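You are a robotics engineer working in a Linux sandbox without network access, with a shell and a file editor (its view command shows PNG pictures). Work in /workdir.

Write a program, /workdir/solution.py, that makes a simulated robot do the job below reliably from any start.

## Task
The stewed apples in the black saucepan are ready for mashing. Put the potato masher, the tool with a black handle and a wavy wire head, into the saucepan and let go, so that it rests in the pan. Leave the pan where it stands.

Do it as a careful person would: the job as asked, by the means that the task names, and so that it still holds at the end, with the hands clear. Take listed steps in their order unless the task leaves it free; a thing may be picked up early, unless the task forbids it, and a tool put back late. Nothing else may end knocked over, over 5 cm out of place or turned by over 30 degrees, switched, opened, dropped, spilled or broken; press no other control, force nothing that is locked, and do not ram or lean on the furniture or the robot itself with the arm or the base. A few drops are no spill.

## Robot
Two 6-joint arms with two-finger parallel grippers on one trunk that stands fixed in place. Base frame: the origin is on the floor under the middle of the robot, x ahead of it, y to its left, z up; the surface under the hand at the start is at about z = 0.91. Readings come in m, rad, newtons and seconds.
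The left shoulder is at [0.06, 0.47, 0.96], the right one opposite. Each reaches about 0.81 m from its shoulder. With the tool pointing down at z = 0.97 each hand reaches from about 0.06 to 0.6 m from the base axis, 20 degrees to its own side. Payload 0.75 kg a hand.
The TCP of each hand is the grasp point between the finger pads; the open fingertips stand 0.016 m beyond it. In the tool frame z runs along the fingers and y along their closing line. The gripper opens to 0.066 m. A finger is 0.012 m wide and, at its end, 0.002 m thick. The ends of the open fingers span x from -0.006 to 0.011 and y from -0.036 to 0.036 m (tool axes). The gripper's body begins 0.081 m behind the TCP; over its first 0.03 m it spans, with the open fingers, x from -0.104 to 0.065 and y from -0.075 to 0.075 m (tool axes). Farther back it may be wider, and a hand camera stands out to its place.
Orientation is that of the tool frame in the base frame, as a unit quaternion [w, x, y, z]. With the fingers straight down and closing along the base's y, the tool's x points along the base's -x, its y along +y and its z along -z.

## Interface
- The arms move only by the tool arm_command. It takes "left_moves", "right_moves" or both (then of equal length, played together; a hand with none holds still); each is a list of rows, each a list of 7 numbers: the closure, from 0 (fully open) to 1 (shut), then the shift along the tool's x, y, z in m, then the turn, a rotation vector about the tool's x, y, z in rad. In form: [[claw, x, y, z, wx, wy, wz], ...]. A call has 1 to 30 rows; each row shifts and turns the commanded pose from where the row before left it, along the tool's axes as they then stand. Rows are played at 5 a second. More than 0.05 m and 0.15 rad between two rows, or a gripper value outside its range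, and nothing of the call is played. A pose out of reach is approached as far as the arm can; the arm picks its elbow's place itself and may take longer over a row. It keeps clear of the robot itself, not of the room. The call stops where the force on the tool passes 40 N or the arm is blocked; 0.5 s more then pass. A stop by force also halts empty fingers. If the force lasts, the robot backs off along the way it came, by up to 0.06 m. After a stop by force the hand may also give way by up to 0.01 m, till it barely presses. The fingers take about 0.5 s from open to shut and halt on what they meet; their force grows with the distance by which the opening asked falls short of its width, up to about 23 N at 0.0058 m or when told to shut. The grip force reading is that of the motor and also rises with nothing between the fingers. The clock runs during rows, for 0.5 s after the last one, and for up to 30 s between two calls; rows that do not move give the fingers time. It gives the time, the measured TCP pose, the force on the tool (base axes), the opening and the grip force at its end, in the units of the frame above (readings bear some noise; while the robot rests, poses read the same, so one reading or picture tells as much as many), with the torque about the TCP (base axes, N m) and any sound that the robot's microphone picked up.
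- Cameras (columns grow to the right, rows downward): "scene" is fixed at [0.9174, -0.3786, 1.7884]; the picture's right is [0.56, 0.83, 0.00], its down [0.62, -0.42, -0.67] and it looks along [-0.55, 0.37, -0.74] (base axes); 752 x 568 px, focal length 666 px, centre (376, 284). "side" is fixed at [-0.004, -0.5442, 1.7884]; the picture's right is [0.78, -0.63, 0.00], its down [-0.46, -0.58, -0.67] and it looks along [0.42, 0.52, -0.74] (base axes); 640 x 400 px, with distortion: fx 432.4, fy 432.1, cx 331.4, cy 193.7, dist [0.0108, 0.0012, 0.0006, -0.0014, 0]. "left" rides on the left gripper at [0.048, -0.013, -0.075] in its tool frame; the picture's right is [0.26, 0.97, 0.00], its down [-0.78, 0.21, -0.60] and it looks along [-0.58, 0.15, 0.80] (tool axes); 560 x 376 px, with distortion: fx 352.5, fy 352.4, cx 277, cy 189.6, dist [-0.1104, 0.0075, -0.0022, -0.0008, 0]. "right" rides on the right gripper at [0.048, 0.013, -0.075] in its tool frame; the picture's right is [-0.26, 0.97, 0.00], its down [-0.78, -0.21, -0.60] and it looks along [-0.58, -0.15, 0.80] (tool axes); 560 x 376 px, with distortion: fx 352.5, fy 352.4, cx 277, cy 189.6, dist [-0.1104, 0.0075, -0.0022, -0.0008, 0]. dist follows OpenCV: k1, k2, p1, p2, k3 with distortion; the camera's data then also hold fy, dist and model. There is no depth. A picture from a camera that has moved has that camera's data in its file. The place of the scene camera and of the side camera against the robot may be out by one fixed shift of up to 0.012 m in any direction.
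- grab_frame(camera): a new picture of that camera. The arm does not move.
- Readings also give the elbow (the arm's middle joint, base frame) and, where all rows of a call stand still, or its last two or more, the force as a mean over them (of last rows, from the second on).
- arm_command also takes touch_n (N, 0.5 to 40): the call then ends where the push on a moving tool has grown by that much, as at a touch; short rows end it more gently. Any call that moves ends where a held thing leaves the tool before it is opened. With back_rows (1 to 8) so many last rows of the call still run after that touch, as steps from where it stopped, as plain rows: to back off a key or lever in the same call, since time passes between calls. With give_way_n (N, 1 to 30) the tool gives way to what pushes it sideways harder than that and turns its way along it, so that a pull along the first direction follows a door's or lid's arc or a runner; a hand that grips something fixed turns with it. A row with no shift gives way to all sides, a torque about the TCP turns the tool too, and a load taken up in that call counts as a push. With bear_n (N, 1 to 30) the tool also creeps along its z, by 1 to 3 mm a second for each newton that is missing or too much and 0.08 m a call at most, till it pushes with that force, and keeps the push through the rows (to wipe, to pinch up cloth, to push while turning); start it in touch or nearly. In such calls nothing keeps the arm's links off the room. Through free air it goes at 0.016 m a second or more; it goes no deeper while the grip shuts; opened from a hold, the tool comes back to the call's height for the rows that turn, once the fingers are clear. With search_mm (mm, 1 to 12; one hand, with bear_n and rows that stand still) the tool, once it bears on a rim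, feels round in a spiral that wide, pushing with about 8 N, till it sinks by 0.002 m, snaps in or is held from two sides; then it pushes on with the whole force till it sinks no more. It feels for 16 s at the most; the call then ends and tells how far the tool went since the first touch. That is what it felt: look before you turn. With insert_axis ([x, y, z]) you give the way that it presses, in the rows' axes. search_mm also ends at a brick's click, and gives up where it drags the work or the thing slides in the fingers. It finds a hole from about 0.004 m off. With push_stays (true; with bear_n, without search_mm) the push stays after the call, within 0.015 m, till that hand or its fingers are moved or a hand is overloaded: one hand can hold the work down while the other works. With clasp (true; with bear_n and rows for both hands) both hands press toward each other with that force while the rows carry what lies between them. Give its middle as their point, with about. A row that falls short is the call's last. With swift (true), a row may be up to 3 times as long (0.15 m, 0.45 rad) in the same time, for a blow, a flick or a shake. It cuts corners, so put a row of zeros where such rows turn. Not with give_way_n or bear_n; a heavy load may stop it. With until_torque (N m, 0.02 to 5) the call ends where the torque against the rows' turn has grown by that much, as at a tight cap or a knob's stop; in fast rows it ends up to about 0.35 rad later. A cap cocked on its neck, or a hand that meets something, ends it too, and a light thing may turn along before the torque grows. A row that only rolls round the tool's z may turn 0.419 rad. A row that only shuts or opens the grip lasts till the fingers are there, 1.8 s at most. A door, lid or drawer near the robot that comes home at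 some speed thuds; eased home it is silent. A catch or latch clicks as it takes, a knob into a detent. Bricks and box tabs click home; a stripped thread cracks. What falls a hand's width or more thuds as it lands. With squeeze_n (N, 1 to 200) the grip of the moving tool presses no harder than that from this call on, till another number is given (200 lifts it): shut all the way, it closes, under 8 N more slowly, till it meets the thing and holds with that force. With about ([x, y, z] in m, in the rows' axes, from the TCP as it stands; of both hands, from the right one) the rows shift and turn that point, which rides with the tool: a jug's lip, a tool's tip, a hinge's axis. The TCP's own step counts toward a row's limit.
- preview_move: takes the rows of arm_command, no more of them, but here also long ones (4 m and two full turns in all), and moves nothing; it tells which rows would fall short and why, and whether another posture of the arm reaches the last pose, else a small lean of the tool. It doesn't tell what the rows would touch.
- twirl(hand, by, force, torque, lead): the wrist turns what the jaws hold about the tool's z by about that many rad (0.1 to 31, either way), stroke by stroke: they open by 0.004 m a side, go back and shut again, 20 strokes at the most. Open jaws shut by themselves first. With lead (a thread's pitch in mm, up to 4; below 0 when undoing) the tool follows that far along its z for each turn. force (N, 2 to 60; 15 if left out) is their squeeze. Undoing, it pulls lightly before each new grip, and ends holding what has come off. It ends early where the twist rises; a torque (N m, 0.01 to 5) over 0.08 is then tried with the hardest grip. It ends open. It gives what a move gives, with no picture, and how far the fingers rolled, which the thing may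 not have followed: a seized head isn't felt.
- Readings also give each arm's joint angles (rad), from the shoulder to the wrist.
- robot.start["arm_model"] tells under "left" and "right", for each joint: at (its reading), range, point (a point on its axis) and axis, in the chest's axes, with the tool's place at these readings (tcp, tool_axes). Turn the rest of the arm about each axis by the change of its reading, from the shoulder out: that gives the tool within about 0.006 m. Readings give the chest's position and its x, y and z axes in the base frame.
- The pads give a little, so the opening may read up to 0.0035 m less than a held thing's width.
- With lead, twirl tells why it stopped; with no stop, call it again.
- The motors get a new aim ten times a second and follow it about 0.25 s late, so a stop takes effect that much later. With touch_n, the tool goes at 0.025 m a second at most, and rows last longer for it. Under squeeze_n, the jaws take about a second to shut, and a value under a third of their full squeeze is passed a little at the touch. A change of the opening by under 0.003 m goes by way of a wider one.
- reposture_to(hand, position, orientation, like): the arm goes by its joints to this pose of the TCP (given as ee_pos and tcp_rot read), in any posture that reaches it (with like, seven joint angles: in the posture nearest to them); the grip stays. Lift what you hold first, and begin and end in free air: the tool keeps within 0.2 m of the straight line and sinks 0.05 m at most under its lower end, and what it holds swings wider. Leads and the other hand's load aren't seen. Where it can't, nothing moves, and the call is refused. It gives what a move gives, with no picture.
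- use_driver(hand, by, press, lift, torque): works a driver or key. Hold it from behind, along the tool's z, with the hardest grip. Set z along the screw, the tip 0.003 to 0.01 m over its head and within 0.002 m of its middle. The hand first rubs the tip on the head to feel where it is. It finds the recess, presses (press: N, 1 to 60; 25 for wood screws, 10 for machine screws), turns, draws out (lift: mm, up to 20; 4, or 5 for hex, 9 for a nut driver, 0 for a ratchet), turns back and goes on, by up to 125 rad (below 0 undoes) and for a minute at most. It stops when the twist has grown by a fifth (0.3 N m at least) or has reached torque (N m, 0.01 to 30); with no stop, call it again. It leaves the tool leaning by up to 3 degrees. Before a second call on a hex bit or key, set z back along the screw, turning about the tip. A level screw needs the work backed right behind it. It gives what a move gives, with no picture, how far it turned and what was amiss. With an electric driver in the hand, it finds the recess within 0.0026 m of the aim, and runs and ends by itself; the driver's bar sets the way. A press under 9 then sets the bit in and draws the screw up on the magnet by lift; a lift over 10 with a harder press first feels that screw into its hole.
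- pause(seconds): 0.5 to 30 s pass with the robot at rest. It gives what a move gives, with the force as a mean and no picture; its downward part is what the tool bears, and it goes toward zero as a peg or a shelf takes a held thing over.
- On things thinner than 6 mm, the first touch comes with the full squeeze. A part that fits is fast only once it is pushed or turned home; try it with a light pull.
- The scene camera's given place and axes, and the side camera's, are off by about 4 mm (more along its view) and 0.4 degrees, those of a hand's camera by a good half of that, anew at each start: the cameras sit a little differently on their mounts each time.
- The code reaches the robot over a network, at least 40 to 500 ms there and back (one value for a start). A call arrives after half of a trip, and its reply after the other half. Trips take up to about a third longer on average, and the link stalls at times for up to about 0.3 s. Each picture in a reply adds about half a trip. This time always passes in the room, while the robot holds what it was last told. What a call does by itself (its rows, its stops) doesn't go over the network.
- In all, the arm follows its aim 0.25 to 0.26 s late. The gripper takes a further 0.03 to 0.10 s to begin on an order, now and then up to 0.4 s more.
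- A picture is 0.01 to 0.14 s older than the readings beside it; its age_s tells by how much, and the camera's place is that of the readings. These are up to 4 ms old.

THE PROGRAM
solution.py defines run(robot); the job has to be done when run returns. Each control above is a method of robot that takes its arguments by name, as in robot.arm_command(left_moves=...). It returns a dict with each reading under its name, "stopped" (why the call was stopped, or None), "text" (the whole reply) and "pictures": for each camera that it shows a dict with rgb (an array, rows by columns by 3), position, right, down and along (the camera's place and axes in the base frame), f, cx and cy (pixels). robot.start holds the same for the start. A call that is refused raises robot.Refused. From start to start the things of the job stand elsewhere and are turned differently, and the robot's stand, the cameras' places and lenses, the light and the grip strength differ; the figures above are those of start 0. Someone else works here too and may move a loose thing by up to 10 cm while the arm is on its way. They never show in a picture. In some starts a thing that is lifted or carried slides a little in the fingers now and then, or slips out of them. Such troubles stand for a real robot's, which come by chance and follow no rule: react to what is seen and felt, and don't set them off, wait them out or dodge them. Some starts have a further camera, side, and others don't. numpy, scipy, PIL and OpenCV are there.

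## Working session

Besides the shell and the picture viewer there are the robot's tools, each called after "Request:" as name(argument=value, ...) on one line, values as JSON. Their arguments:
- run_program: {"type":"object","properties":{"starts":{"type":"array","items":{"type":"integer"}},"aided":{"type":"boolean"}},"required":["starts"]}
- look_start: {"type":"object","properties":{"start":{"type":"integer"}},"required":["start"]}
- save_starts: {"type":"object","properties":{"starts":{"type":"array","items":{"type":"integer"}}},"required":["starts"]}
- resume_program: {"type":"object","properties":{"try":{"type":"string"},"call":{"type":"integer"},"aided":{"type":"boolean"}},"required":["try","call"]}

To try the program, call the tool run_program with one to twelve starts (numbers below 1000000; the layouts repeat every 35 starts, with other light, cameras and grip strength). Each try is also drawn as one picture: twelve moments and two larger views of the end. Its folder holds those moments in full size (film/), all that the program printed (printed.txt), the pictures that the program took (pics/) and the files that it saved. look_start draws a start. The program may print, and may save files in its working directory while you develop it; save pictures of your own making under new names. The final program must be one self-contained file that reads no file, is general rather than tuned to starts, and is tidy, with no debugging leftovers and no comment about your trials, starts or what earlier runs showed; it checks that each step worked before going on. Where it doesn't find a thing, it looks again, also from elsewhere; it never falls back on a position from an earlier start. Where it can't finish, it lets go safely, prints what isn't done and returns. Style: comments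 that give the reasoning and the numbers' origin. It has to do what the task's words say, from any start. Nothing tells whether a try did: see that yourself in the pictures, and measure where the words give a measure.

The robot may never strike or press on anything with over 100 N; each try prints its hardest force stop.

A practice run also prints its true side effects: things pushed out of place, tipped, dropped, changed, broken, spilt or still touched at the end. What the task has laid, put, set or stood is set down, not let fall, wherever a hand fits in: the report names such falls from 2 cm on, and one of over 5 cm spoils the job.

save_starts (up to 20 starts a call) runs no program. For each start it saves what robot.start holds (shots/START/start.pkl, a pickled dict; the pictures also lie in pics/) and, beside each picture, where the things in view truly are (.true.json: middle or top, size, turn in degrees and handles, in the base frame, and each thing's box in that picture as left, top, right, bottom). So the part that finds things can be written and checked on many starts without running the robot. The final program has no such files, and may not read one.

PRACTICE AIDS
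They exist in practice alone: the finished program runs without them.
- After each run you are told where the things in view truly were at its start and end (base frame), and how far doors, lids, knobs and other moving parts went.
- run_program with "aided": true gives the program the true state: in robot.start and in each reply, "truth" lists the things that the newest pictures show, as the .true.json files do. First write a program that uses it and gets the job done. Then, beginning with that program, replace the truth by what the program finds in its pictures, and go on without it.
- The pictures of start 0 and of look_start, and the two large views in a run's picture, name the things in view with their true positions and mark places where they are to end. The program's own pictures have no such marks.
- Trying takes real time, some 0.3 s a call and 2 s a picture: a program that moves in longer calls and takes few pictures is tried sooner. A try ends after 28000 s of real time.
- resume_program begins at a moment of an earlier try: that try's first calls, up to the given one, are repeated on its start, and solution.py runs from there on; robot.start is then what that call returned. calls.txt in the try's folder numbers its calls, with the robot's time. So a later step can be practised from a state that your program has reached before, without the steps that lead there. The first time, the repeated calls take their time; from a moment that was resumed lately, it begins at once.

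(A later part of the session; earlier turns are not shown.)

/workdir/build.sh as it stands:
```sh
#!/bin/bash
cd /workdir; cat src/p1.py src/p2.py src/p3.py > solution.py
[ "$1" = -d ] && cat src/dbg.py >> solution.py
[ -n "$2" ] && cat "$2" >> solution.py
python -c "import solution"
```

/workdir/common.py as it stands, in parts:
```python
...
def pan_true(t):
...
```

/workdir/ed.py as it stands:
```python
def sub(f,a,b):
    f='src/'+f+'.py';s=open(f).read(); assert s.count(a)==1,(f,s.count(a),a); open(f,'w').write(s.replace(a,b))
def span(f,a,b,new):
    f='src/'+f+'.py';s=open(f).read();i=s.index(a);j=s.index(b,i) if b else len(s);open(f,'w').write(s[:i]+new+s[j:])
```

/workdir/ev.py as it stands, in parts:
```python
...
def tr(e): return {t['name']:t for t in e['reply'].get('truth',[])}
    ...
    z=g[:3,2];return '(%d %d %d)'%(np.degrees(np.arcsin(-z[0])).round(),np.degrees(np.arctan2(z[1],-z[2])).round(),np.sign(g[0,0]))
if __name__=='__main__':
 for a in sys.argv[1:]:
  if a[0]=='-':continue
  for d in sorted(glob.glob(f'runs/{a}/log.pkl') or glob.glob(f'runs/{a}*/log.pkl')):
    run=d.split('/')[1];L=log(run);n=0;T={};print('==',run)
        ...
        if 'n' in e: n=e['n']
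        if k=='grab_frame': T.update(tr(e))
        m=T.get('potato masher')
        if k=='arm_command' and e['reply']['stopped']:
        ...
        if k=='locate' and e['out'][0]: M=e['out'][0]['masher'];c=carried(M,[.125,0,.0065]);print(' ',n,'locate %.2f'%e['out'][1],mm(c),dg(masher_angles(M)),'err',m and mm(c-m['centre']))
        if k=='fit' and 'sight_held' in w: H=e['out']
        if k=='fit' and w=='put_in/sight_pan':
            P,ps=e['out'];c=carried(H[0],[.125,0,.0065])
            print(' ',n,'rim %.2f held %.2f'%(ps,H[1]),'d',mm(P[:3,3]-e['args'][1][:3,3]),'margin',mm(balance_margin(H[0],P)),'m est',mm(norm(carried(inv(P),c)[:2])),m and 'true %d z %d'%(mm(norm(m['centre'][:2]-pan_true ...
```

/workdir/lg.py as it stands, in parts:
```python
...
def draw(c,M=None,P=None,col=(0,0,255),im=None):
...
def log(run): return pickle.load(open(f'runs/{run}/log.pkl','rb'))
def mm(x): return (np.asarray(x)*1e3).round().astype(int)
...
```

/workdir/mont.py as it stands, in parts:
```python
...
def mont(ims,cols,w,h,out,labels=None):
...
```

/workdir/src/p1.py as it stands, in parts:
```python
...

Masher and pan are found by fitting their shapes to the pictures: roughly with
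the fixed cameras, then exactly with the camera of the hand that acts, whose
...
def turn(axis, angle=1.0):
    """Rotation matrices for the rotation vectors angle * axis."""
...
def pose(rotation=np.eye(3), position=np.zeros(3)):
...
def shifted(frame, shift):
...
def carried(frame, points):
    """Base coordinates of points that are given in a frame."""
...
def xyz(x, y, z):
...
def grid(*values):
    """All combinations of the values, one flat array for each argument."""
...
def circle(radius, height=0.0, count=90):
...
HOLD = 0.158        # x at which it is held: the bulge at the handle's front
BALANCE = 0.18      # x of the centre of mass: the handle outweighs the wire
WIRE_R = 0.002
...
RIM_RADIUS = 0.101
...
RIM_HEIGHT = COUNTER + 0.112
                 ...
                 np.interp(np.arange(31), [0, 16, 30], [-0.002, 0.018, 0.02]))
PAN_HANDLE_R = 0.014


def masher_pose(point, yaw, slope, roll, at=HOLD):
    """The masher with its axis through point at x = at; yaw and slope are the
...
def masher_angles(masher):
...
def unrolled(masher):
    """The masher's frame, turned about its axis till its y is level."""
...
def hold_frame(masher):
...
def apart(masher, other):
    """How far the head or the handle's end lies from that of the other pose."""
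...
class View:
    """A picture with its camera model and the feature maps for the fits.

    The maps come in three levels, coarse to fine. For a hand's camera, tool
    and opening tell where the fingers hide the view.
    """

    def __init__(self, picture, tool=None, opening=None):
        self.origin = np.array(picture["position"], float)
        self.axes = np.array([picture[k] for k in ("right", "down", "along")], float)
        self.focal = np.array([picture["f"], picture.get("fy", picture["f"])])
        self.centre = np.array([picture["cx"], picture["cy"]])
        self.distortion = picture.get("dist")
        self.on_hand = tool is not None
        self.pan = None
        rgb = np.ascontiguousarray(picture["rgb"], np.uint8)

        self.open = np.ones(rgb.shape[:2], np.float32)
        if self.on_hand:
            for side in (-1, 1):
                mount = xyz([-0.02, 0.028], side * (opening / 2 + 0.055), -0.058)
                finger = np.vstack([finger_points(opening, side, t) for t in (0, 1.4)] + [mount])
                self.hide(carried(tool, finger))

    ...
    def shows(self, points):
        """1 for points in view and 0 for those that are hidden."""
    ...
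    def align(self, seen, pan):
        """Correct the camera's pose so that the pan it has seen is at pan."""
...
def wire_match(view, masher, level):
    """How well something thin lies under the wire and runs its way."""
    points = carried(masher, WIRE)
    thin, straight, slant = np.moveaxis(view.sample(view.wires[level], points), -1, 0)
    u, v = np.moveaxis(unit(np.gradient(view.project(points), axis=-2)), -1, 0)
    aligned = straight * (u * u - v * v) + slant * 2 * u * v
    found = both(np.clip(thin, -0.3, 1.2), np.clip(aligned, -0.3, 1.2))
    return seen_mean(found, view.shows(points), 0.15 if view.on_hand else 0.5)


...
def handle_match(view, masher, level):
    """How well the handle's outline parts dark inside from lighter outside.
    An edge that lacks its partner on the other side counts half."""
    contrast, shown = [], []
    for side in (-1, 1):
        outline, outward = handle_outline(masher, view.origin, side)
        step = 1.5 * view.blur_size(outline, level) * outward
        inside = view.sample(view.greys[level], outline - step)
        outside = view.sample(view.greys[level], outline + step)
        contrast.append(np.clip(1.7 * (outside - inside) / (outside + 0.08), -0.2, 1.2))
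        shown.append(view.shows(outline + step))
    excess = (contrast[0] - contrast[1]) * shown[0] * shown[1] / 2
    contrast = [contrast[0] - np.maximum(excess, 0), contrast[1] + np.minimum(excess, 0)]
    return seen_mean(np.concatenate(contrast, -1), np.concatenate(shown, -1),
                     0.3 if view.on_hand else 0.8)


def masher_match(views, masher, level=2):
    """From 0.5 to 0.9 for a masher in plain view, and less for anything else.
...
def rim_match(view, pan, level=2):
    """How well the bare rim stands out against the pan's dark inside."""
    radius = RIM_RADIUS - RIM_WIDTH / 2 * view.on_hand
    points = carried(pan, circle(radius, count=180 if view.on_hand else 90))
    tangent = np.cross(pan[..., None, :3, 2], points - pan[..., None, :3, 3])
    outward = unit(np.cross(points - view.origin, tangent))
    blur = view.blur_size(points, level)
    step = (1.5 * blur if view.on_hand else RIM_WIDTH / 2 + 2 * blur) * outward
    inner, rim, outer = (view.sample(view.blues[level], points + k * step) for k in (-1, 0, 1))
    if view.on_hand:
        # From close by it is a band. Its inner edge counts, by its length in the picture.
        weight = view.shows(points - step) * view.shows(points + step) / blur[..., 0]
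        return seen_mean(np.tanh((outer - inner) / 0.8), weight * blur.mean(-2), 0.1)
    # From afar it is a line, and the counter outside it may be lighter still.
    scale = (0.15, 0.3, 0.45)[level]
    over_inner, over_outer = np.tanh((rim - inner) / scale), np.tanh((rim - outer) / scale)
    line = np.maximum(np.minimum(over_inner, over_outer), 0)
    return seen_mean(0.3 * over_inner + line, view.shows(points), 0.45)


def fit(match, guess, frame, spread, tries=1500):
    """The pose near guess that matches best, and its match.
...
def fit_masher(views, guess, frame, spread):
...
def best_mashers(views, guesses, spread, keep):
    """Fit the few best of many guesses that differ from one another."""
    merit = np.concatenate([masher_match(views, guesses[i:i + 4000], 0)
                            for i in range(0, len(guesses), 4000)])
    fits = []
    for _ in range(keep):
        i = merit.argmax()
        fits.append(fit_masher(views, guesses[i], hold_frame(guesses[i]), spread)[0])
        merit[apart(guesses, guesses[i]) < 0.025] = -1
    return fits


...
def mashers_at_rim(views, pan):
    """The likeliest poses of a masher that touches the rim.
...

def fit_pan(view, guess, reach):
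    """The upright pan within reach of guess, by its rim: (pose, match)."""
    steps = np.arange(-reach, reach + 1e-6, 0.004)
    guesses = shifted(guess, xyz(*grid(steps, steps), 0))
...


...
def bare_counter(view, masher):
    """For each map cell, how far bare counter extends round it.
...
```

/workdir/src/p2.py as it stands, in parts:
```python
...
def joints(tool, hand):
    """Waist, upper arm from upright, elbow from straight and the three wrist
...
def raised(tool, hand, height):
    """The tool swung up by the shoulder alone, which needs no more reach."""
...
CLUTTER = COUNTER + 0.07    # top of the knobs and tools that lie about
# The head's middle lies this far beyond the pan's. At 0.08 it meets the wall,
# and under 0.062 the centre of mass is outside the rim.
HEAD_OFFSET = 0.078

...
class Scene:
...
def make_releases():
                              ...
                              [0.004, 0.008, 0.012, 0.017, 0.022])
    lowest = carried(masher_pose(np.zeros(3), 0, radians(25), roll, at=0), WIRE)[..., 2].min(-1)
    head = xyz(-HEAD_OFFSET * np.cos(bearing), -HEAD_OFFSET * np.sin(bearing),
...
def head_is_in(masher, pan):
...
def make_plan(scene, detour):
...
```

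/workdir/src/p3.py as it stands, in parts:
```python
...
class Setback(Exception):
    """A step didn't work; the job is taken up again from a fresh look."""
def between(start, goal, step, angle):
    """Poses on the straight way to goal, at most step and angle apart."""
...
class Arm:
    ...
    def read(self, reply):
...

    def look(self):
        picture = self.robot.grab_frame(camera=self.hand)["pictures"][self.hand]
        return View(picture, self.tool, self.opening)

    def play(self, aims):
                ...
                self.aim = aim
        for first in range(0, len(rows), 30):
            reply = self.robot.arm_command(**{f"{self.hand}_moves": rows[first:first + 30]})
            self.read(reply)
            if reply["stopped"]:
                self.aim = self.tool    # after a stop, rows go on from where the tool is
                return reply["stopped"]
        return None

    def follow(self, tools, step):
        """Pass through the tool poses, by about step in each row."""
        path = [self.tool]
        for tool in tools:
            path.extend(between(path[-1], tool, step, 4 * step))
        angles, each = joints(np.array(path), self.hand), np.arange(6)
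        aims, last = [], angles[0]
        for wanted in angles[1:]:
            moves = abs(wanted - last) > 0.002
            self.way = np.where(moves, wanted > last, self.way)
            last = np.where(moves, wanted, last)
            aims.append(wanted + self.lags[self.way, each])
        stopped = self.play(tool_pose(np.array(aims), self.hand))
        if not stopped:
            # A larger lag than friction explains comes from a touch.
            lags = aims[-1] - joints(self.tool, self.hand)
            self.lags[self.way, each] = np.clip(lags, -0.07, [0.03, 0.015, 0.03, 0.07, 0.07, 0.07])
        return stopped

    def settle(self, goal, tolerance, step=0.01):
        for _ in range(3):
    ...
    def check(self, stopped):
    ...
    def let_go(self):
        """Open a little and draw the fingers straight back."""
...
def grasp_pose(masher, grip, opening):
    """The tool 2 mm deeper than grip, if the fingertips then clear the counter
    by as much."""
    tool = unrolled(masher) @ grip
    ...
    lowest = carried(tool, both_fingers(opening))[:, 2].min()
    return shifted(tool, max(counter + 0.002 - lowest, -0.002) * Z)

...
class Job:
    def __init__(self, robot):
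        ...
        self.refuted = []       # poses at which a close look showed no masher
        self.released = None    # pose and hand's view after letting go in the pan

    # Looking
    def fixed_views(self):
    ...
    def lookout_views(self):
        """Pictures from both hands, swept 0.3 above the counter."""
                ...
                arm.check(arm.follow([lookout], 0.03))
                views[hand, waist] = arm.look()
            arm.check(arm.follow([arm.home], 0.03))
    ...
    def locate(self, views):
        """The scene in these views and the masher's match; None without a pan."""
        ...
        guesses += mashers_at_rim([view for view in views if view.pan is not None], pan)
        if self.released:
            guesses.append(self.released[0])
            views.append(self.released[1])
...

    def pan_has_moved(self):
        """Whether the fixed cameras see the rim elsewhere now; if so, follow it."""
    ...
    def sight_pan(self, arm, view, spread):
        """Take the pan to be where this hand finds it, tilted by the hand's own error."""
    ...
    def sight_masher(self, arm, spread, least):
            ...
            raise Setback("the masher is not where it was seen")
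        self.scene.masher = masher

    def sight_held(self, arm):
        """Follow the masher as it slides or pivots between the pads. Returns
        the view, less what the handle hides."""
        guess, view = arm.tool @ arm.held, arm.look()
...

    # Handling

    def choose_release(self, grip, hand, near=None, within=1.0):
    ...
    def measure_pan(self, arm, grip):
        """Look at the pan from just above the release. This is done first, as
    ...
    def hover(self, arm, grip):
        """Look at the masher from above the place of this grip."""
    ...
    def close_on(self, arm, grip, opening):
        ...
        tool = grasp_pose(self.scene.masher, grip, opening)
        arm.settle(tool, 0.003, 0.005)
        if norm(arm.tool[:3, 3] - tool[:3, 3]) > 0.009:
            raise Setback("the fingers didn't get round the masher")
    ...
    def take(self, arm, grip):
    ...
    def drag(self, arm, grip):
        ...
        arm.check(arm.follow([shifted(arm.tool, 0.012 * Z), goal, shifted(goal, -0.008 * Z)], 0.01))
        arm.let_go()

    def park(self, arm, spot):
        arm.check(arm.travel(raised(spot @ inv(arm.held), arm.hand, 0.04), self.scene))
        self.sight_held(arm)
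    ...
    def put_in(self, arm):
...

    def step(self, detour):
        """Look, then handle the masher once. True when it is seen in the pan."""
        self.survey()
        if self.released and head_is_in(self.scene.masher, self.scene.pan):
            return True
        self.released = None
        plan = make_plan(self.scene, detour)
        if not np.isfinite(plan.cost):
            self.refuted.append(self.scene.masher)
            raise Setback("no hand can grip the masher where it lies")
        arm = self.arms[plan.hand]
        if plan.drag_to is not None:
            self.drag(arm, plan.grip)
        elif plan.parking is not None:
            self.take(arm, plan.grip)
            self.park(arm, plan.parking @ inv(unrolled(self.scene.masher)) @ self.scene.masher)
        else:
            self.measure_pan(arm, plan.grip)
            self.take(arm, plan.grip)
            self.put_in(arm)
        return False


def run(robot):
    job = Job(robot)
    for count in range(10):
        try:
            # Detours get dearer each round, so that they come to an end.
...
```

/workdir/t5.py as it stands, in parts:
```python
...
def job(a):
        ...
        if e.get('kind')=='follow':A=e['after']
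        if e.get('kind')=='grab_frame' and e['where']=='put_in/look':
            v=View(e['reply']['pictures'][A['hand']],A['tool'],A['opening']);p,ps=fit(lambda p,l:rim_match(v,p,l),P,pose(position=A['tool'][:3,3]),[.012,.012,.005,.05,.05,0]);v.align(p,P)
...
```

View /workdir/v/z.png

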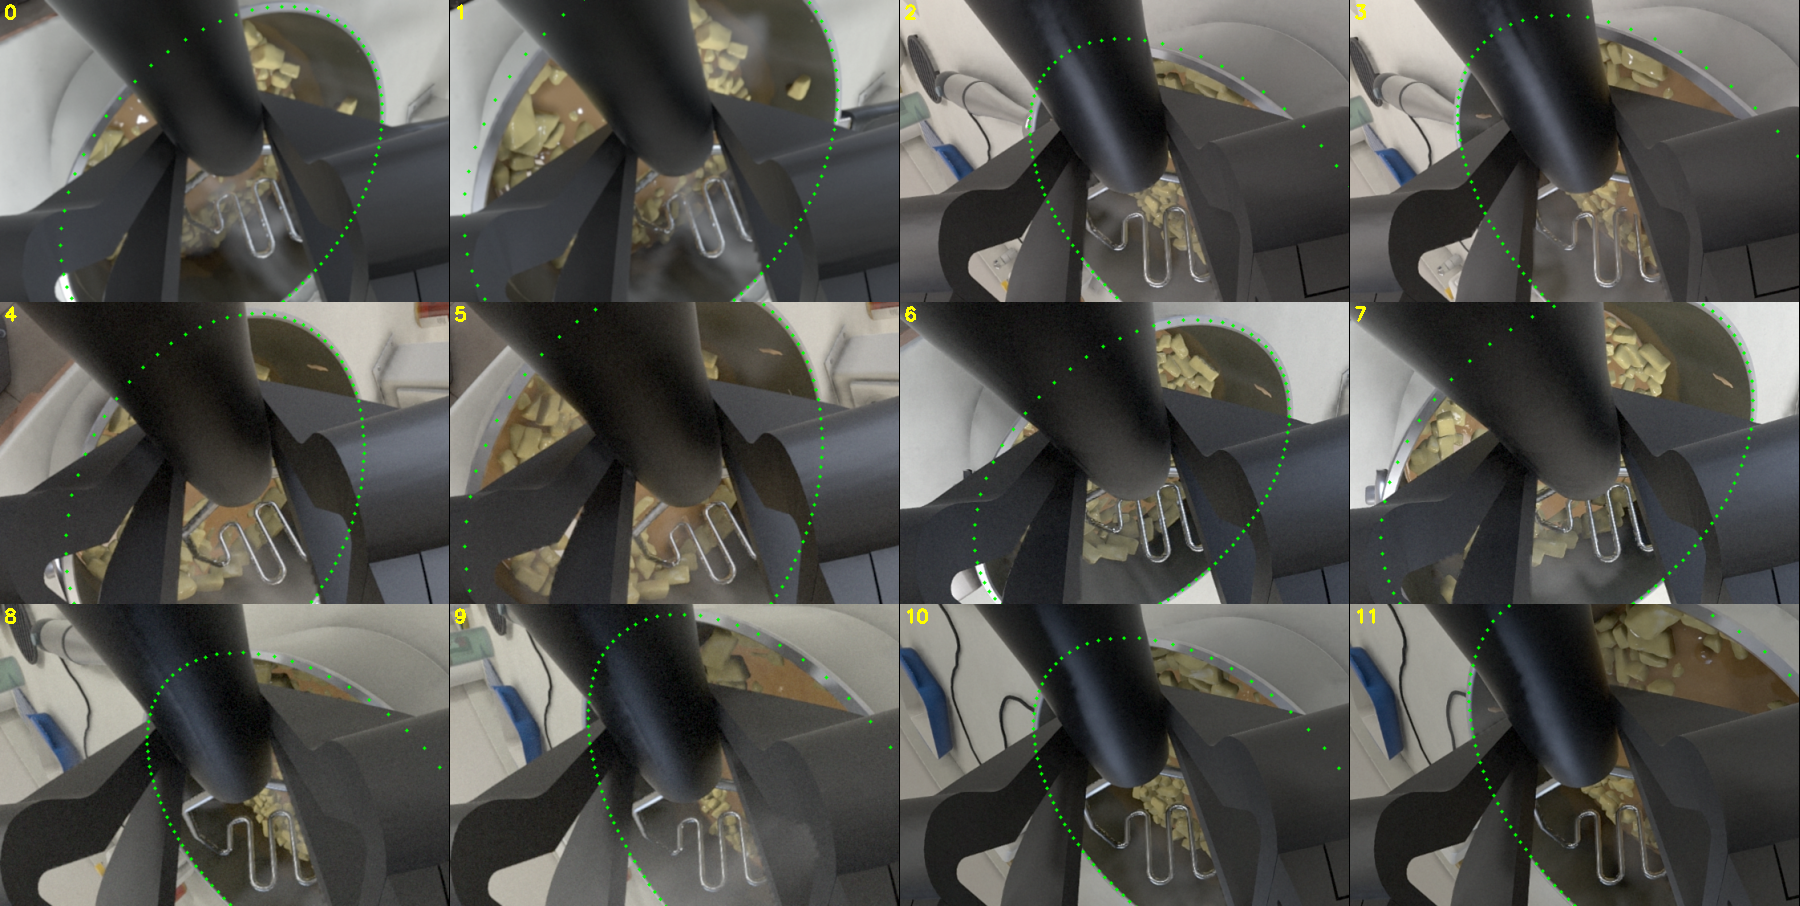

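```bash
cd /workdir && export OMP_NUM_THREADS=1; cat > t12.py <<'EOF'
from ev import *
import time
def job(run):
    L=log(run);T={};out=[];I=[];P=None
    for e in L:
        k=e['kind'];w=e['where'].replace('step/','')
        if k=='follow':A=e['after']
        if k=='fit' and 'sight_held' in w: M=e['out'][0]
        if k=='grab_frame':
            T.update(tr(e));pic=e['reply']['pictures'][e['args']['camera']];n=e['n']
            if w=='put_in/look':
                v=View(pic,A['tool'],A['opening']);m=T['potato masher'];tp=pan_true(T['saucepan'])
                g=pose(turn(Z,radians(T['saucepan']['yaw']-112)),[*tp,RIM_HEIGHT])
                P,ps=fit(lambda p,l:rim_match(v,p,l),g,pose(position=A['tool'][:3,3]),[.012,.012,.006,.04,.04,0])
                if v.shows(carried(P,circle(.05))).mean()<.2: continue
                v.align(P,P);t=time.process_time()
                F=sorted([(float(masher_match([v],x)),i,x) for i,x in enumerate(mashers_at_rim([v],P))],reverse=True)
                out.append(f"{run} {n} pan {ps:.2f} "+' | '.join(f"{s:.2f} e{mm(norm(carried(g@inv(P)@x,[.125,0,.0065])-m['centre']))} {int(head_is_in(x,P))}" for s,_,x in F)+' %.1fs'%(time.process_time()-t))
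                I.append(draw(pic,F[0][2],P))
    return out,I
if __name__=='__main__':
    from multiprocessing import Pool
    R=Pool(2).map(job,[d.split('/')[1] for a in sys.argv[1:] for d in sorted(glob.glob(f'runs/{a}*/log.pkl'))])
    for o,_ in R:
        for x in o:print(x)
    I=[i for _,I in R for i in I];mont(I,5,392,263,'v/z.png',list(range(len(I))))
EOF
python t12.py 007 008 009 013
```

```text
007_start0 42 pan 0.85 0.49 e4 1 | 0.33 e140 0 | 0.32 e149 0 | 0.24 e131 0 2.5s
007_start22 43 pan 0.86 0.36 e200 0 | 0.26 e136 0 | 0.26 e172 0 | 0.23 e158 0 2.6s
008_start11 46 pan 0.87 0.54 e54 0 | 0.52 e4 1 | 0.29 e8 1 | 0.10 e215 0 2.6s
008_start2 27 pan 0.76 0.38 e64 1 | 0.37 e60 1 | 0.23 e144 0 | 0.19 e156 0 2.6s
008_start26 47 pan 0.81 0.53 e1 1 | 0.29 e135 0 | 0.24 e29 0 | 0.03 e129 0 2.6s
009_start0 25 pan 0.74 0.25 e153 0 | 0.25 e132 0 | 0.24 e138 0 | 0.16 e129 0 2.5s
009_start1 46 pan 0.79 0.53 e2 1 | 0.28 e168 0 | 0.15 e134 0 | 0.01 e149 0 2.6s
009_start24 43 pan 0.86 0.35 e995 0 | 0.28 e998 0 | 0.21 e992 0 | 0.09 e1008 0 2.6s
009_start6 25 pan 0.85 0.46 e4 1 | 0.22 e14 1 | 0.13 e47 0 | 0.06 e58 0 2.6s
009_start9 42 pan 0.87 0.41 e157 0 | 0.29 e7 1 | 0.21 e134 0 | 0.18 e34 0 2.6s
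013_start10 47 pan 0.73 0.57 e5 1 | 0.42 e55 0 | 0.25 e22 0 | 0.22 e176 0 2.6s
013_start17 28 pan 0.74 0.42 e44 0 | 0.28 e53 0 | 0.25 e26 0 | 0.24 e158 0 2.7s
013_start19 31 pan 0.79 0.50 e51 0 | 0.35 e4 1 | 0.34 e153 0 | 0.16 e138 0 2.5s
013_start24 64 pan 0.81 0.60 e3 1 | 0.60 e3 1 | 0.33 e147 0 | 0.29 e23 0 2.5s
013_start30 29 pan 0.79 0.37 e149 0 | 0.34 e158 0 | 0.29 e162 0 | 0.24 e129 0 2.5s
013_start8 56 pan 0.86 0.31 e53 0 | 0.28 e81 0 | 0.28 e145 0 | 0.23 e35 0 2.5s
```

View /workdir/v/z.png

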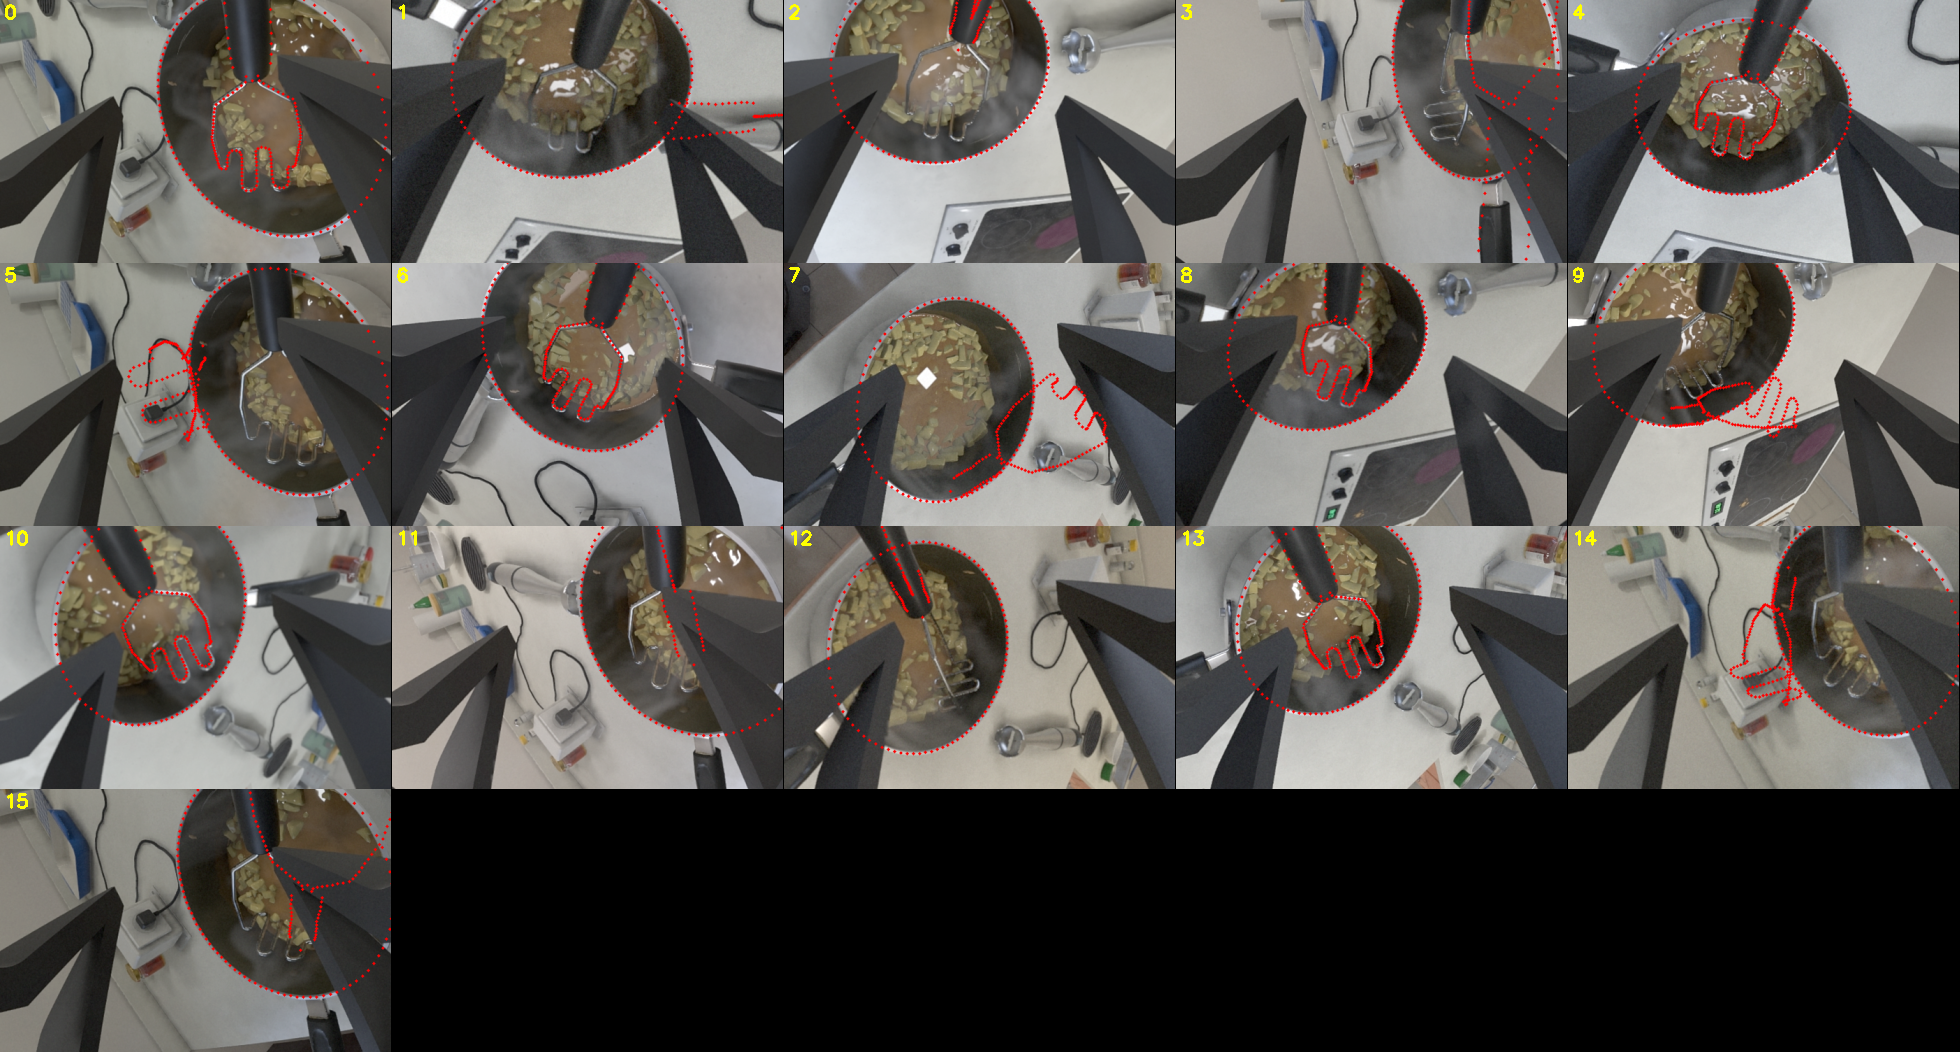

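```bash
cd /workdir && export OMP_NUM_THREADS=1; python - <<'EOF'
from ed import *
sub('p1','''def fit_pan(''','''def resting_masher(view, pan, heading):
    """The masher as it rests in the pan with its handle about towards heading:
    (pose, match). As it settles, it may roll along the rim."""
    bearing, askew, roll = grid(heading + radians(np.arange(-32, 33, 2)), radians(np.arange(-12, 13, 3)),
                                radians(np.arange(-90, 90, 15)))
    point = pan[:3, 3] + xyz(RIM_RADIUS * np.cos(bearing), RIM_RADIUS * np.sin(bearing), 0.018)
    guesses = masher_pose(point, bearing + askew, RESTING_SLOPE, roll, at=0.197)
    fits = best_mashers([view], guesses, [0.005, 0.004, 0.003, 0.2, 0.03, 0.04], keep=5)
    matches = masher_match([view], np.array(fits))
    return fits[matches.argmax()], matches.max()


def fit_pan(''')
sub('p1','''PAN_HANDLE_R = 0.014
''','''PAN_HANDLE_R = 0.014
RESTING_SLOPE = radians(24)     # of the masher, from the far wall up to the rim
''')
sub('p2','radians(25), roll','RESTING_SLOPE, roll')
sub('p1','''        merit[apart(guesses, guesses[i]) < 0.025] = -1''','''        rolled_alike = abs(guesses[:, :3, 1] @ guesses[i, :3, 1]) > 0.8
        merit[(apart(guesses, guesses[i]) < 0.025) & rolled_alike] = -1''')
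EOF
cat > t12.py <<'EOF'
from ev import *
import time
def job(run):
    L=log(run);T={};out=[];I=[];P=None
    for e in L:
        k=e['kind'];w=e['where'].replace('step/','')
        if k=='follow':A=e['after']
        if k=='fit' and 'sight_held' in w: M=e['out'][0]
        if k=='grab_frame':
            T.update(tr(e));pic=e['reply']['pictures'][e['args']['camera']];n=e['n']
            if w in('put_in/look','measure_pan/look','put_in/sight_resting/look'):
                v=View(pic,A['tool'],A['opening']);m=T['potato masher'];tp=pan_true(T['saucepan'])
                g=pose(turn(Z,radians(T['saucepan']['yaw']-112)),[*tp,RIM_HEIGHT])
                P,ps=fit(lambda p,l:rim_match(v,p,l),g,pose(position=A['tool'][:3,3]),[.012,.012,.006,.04,.04,0])
                if v.shows(carried(P,circle(.05))).mean()<.2: continue
                v.align(P,P);t=time.process_time();y=A['tool'][:3,1]
                x,s=resting_masher(v,P,np.arctan2(y[1],y[0])+np.pi/2)
                out.append(f"{run[1:3]}_{run[9:]}:{n} {'IN' if m['centre'][2]>1 else '--'} {s:.2f} e{mm(norm(carried(g@inv(P)@x,[.125,0,.0065])-m['centre']))} {int(head_is_in(x,P))}")
    return out,I
if __name__=='__main__':
    from multiprocessing import Pool
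    R=Pool(2).map(job,[d.split('/')[1] for a in sys.argv[1:] for d in sorted(glob.glob(f'runs/{a}*/log.pkl'))])
    O=[x for o,_ in R for x in o]
    for k in('IN','--'):print(' | '.join(x for x in O if k in x))
EOF
python t12.py 007 008 009 013
```

```text
07_0:42 IN 0.49 e3 1 | 07_22:43 IN 0.50 e4 1 | 08_11:46 IN 0.52 e4 1 | 08_2:27 IN 0.30 e10 1 | 08_26:47 IN 0.52 e6 1 | 09_0:25 IN 0.53 e5 1 | 09_1:46 IN 0.55 e3 1 | 09_6:25 IN 0.47 e4 1 | 09_9:42 IN 0.43 e3 1 | 13_10:47 IN 0.57 e5 1 | 13_17:28 IN 0.55 e22 1 | 13_19:31 IN 0.35 e5 1 | 13_19:54 IN 0.05 e57 1 | 13_24:64 IN 0.60 e2 1 | 13_30:29 IN 0.35 e6 1 | 13_8:56 IN 0.51 e3 1
09_0:6 -- 0.10 e329 1 | 09_1:26 -- 0.05 e334 1 | 09_24:23 -- 0.07 e354 1 | 09_24:43 -- 0.05 e985 1 | 09_24:66 -- 0.08 e981 1 | 09_24:110 -- 0.10 e987 1 | 09_24:155 -- 0.03 e987 1 | 09_24:181 -- 0.03 e982 1 | 09_24:206 -- 0.03 e984 1 | 09_6:6 -- 0.09 e258 1 | 09_9:23 -- 0.09 e341 1 | 13_10:24 -- 0.04 e338 1 | 13_17:6 -- 0.06 e271 1 | 13_19:7 -- 0.10 e415 1 | 13_24:41 -- 0.06 e405 1 | 13_30:6 -- 0.09 e318 1 | 13_8:6 -- 0.10 e309 1 | 13_8:20 -- 0.06 e287 1 | 13_8:34 -- 0.08 e288 1
```

```bash
cd /workdir && export OMP_NUM_THREADS=1; python - <<'EOF'
from ed import *
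sub('p1','BALANCE = 0.18      #','BALANCE = 0.183     #')
sub('p2','''At 0.08 it meets the wall,
# and under 0.062 the centre of mass is outside the rim.
HEAD_OFFSET = 0.078''','''At 0.084 it meets the wall,
# and under 0.066 the centre of mass is outside the rim.
HEAD_OFFSET = 0.082''')
sub('p1','''    and opening tell where the fingers hide the view.
    """

    def __init__(self, picture, tool=None, opening=None):''','''    and opening tell where the fingers hide the view. A close-up needs to show
    only a small part of the masher.
    """

    def __init__(self, picture, tool=None, opening=None, close_up=True):''')
sub('p1','''        self.pan = None
''','''        self.close_up = close_up and self.on_hand
        self.pan = None
''')
sub('p1','0.15 if view.on_hand else 0.5','0.15 if view.close_up else 0.5')
sub('p1','0.3 if view.on_hand else 0.8','0.3 if view.close_up else 0.8')
sub('p1','weight * blur.mean(-2), 0.1)','weight * blur.mean(-2),\n                         0.1 if view.close_up else 0.45)')
sub('p3','''    def look(self):''','''    def look(self, close_up=True):''')
sub('p3','View(picture, self.tool, self.opening)','View(picture, self.tool, self.opening, close_up)')
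sub('p3','views[hand, waist] = arm.look()','views[hand, waist] = arm.look(close_up=False)')
span('p3','        for first in range(0, len(rows), 30):','        aims, last = [], angles[0]','''        for first in range(0, len(rows), 30):
            try:
                reply = self.robot.arm_command(**{f"{self.hand}_moves": rows[first:first + 30]})
            except self.robot.Refused as refusal:       # it may have moved all the same
                reply = {**self.robot.pause(seconds=0.5), "stopped": str(refusal)}
            self.read(reply)
            if reply["stopped"]:
                self.aim = self.tool    # after a stop, rows go on from where the tool is
                return reply["stopped"]
        return None

    def track(self, angles):
        """Pass through the joint angles, and learn the lags at the last."""
        each = np.arange(6)
''')
sub('p3','''        aims, last = [], angles[0]
        for wanted in angles[1:]:''','''        aims, last = [], joints(self.tool, self.hand)
        for wanted in angles:''')
sub('p3','''    def settle(''','''    def follow(self, tools, step):
        """Pass through the tool poses, by about step in each row."""
        path = [self.tool]
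        for tool in tools:
            path.extend(between(path[-1], tool, step, 4 * step))
        angles = joints(np.array(path[1:]), self.hand)
        stalls = 0
        while (stopped := self.track(angles)) and stalls < 3:
            # With the elbow nearly straight, its friction alone can read as 40 N.
            now = joints(self.tool, self.hand)
            if "force" not in stopped or now[2] > 0.8:
                break
            passed = norm(angles - now, axis=1).argmin()
            angles = angles[passed:]
            stalls += passed == 0
        return stopped

    def settle(''')
sub('p3','''    """The tool 2 mm deeper than grip, if the fingertips then clear the counter
    by as much."""''','''    """The tool 2 mm deeper than grip, if the fingertips then clear the counter
    by 3 mm."""''')
sub('p3','counter + 0.002 - lowest','counter + 0.003 - lowest')
sub('p3','''        arm.settle(tool, 0.003, 0.005)
        if norm''','''        if arm.settle(tool, 0.003, 0.005):      # a fingertip may have met the counter
            arm.settle(shifted(tool, 0.004 * Z), 0.003, 0.005)
        if norm''')
sub('p3','''        self.released = None    # pose and hand's view after letting go in the pan
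''','''        self.resting = None     # the masher from the pan's middle, as a hand saw it in there
''')
span('p3','        if self.released:\n','    def pan_has_moved','''        expected = [] if self.resting is None else [shifted(self.resting, pan[:3, 3])]
        fits = []
        for guess in guesses + expected:
            masher, match = fit_masher(views, guess, hold_frame(guess),
                                       [0.005, 0.005, 0.004, 0.2, 0.03, 0.03])
            # What a hand's close look has borne out or refuted counts too.
            fits.append((masher, match + 0.2 * sum(apart(masher, other) < 0.03 for other in expected)
                         - 0.1 * sum(apart(masher, other) < 0.02 for other in self.refuted)))
        masher, match = max(fits, key=by_match)
        return Scene(masher, pan, bare_counter(views[0], masher)), match

    def survey(self):
        """Find pan and masher afresh. Returns the masher's match."""
        scene, match = self.locate(self.fixed_views())
        if match < 0.36:
            scene, match = self.locate({**self.fixed_views(), **self.lookout_views()})
        if scene is None:
            raise Setback("the saucepan is in none of the pictures")
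        self.scene, self.resting = scene, None
        if match < 0.28:
            raise Setback("the masher is in none of the pictures")
        return match

''')
sub('p3','''        arm.let_go()
        arm.check(arm.follow([raised(arm.tool, arm.hand, 0.07)], 0.015))
        self.released = masher, arm.look()
''','''        self.scene.masher = masher
        arm.let_go()
        arm.check(arm.follow([raised(arm.tool, arm.hand, 0.07)], 0.015))
        self.sight_resting(arm)
''')
sub('p3','''    # Handling
''','''    def sight_resting(self, arm):
        view, scene = arm.look(), self.scene
        self.sight_pan(arm, view, [0.008, 0.008, 0.005, 0.03, 0.03, 0])
        view.align(scene.pan, scene.pan)
        masher, match = resting_masher(view, scene.pan, masher_angles(scene.masher)[0])
        # Apples and steam alone match by 0.1 at the most.
        if match < 0.2 or not head_is_in(masher, scene.pan):
            self.refuted.append(scene.masher)
            raise Setback("the masher is not seen resting in the pan")
        scene.masher, self.resting = masher, shifted(masher, -scene.pan[:3, 3])

    # Handling
''')
span('p3','    def step','def run','''    def step(self, detour):
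        """Look, then handle the masher once. True when it is seen in the pan."""
        match = self.survey()
        is_in = head_is_in(self.scene.masher, self.scene.pan)
        if is_in and match > 0.42:
            return True
        plan = make_plan(self.scene, detour)
        if not np.isfinite(plan.cost):
            self.refuted.append(self.scene.masher)
            raise Setback("no hand can grip the masher where it lies")
        arm = self.arms[plan.hand]
        if is_in:
            self.hover(arm, plan.grip)
            self.sight_resting(arm)
        elif plan.drag_to is not None:
            self.drag(arm, plan.grip)
        elif plan.parking is not None:
            self.take(arm, plan.grip)
            self.park(arm, plan.parking @ inv(unrolled(self.scene.masher)) @ self.scene.masher)
        else:
            self.measure_pan(arm, plan.grip)
            self.take(arm, plan.grip)
            self.put_in(arm)
        return False


''')
EOF
./build.sh -d
```

```text
(no output)
```

Request:
run_program(starts=[5,32,10,7], aided=true)

```text
start 5: the program ran to its end; ended at 171 s after 62 calls; force stops 0; side effects: none; picture: runs/014_start5/film.png
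truly, at the start (base frame, m): potato masher middle [0.722, -0.186, 0.941], turned -140.0 degrees; saucepan middle [0.407, 0.115, 0.981], turned -92.0 degrees; lid middle [0.6, 0.63, 1.002], turned 90.0 degrees; blender plug middle [0.63, 0.397, 0.978], turned 0.0 degrees; back right burner knob middle [0.617, -0.465, 0.926], turned to 0.0 degrees (shut 0.0, open 245.0); honey jar middle [0.6, 0.63, 0.958], turned 90.0 degrees; front right burner knob middle [0.617, -0.365, 0.926], turned to 230.0 degrees (shut 0.0, open 245.0)
truly, at the end (base frame, m): potato masher middle [0.488, 0.13, 1.017], turned 4.0 degrees; saucepan middle [0.407, 0.115, 0.981], turned -92.0 degrees; blender plug middle [0.63, 0.397, 0.978], turned 0.0 degrees; back right burner knob middle [0.617, -0.465, 0.926], turned to 0.0 degrees (shut 0.0, open 245.0); front right burner knob middle [0.617, -0.365, 0.926], turned to 230.0 degrees (shut 0.0, open 245.0)
truly, parts that move: back right burner knob turns from 0 (shut) to 245 (open) degrees: 0 at the start, 0 to 0 on the way, 0 at the end; front right burner knob turns from 0 (shut) to 245 (open) degrees: 230 at the start, 230 to 230 on the way, 230 at the end; blender rotor turns from 0 (shut) to 360 (open) degrees: 0 at the start, 0 to 0 on the way, 0 at the end
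Done: the masher rests in the saucepan.

start 32: the program ran to its end; ended at 189 s after 66 calls; force stops 0; side effects: none; picture: runs/014_start32/film.png
truly, at the start (base frame, m): potato masher middle [0.931, -0.211, 0.939], turned -75.0 degrees; saucepan middle [0.455, -0.066, 0.981], turned -66.0 degrees
truly, at the end (base frame, m): potato masher middle [0.539, -0.069, 1.018], turned -167.0 degrees; saucepan middle [0.455, -0.066, 0.981], turned -66.0 degrees
truly, parts that move: front right burner knob turns from 0 (shut) to 245 (open) degrees: 230 at the start, 230 to 230 on the way, 230 at the end; back right burner knob turns from 0 (shut) to 245 (open) degrees: 0 at the start, 0 to 0 on the way, 0 at the end; oven knob turns from 0 (shut) to 245 (open) degrees: 0 at the start, 0 to 0 on the way, 0 at the end; blender rotor turns from 0 (shut) to 360 (open) degrees: 0 at the start, 0 to 0 on the way, 0 at the end
Trying again: stopped in row 28 (right hand): the held thing left the tool; the commanded pose is now the measured one
Done: the masher rests in the saucepan.

start 10: the program ran to its end; ended at 120 s after 49 calls; force stops 0; side effects: none; picture: runs/014_start10/film.png
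truly, at the start (base frame, m): potato masher middle [0.529, -0.134, 0.939], turned -94.0 degrees; saucepan middle [0.397, 0.182, 0.981], turned -173.0 degrees; blender plug middle [0.63, 0.447, 0.978], turned 0.0 degrees; back right burner knob middle [0.617, -0.415, 0.926], turned to 0.0 degrees (shut 0.0, open 245.0); lid middle [0.6, 0.68, 1.002], turned 90.0 degrees; front right burner knob middle [0.617, -0.315, 0.926], turned to 230.0 degrees (shut 0.0, open 245.0); honey jar middle [0.6, 0.68, 0.958], turned 90.0 degrees
truly, at the end (base frame, m): potato masher middle [0.364, 0.085, 1.019], turned 85.0 degrees; saucepan middle [0.397, 0.182, 0.981], turned -173.0 degrees; blender plug middle [0.63, 0.447, 0.978], turned 0.0 degrees; lid middle [0.6, 0.68, 1.002], turned 90.0 degrees; back right burner knob middle [0.617, -0.415, 0.926], turned to 0.0 degrees (shut 0.0, open 245.0); honey jar middle [0.6, 0.68, 0.958], turned 90.0 degrees; front right burner knob middle [0.617, -0.315, 0.926], turned to 230.0 degrees (shut 0.0, open 245.0)
truly, parts that move: back right burner knob turns from 0 (shut) to 245 (open) degrees: 0 at the start, 0 to 0 on the way, 0 at the end; front right burner knob turns from 0 (shut) to 245 (open) degrees: 230 at the start, 230 to 230 on the way, 230 at the end; blender rotor turns from 0 (shut) to 360 (open) degrees: 0 at the start, 0 to 0 on the way, 0 at the end
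Done: the masher rests in the saucepan.

start 7: the program ran to its end; ended at 116 s after 50 calls; force stops 0; side effects: none; picture: runs/014_start7/film.png
truly, at the start (base frame, m): potato masher middle [0.52, -0.081, 0.939], turned 116.0 degrees; saucepan middle [0.492, 0.161, 0.981], turned -91.0 degrees; blender plug middle [0.68, 0.547, 0.978], turned 0.0 degrees
truly, at the end (base frame, m): potato masher middle [0.587, 0.183, 1.018], turned -12.0 degrees; saucepan middle [0.493, 0.159, 0.981], turned -91.0 degrees; blender plug middle [0.68, 0.547, 0.978], turned 0.0 degrees
truly, parts that move: front right burner knob turns from 0 (shut) to 245 (open) degrees: 230 at the start, 230 to 230 on the way, 230 at the end; back right burner knob turns from 0 (shut) to 245 (open) degrees: 0 at the start, 0 to 0 on the way, 0 at the end; blender rotor turns from 0 (shut) to 360 (open) degrees: 0 at the start, 0 to 0 on the way, 0 at the end
Done: the masher rests in the saucepan.
```

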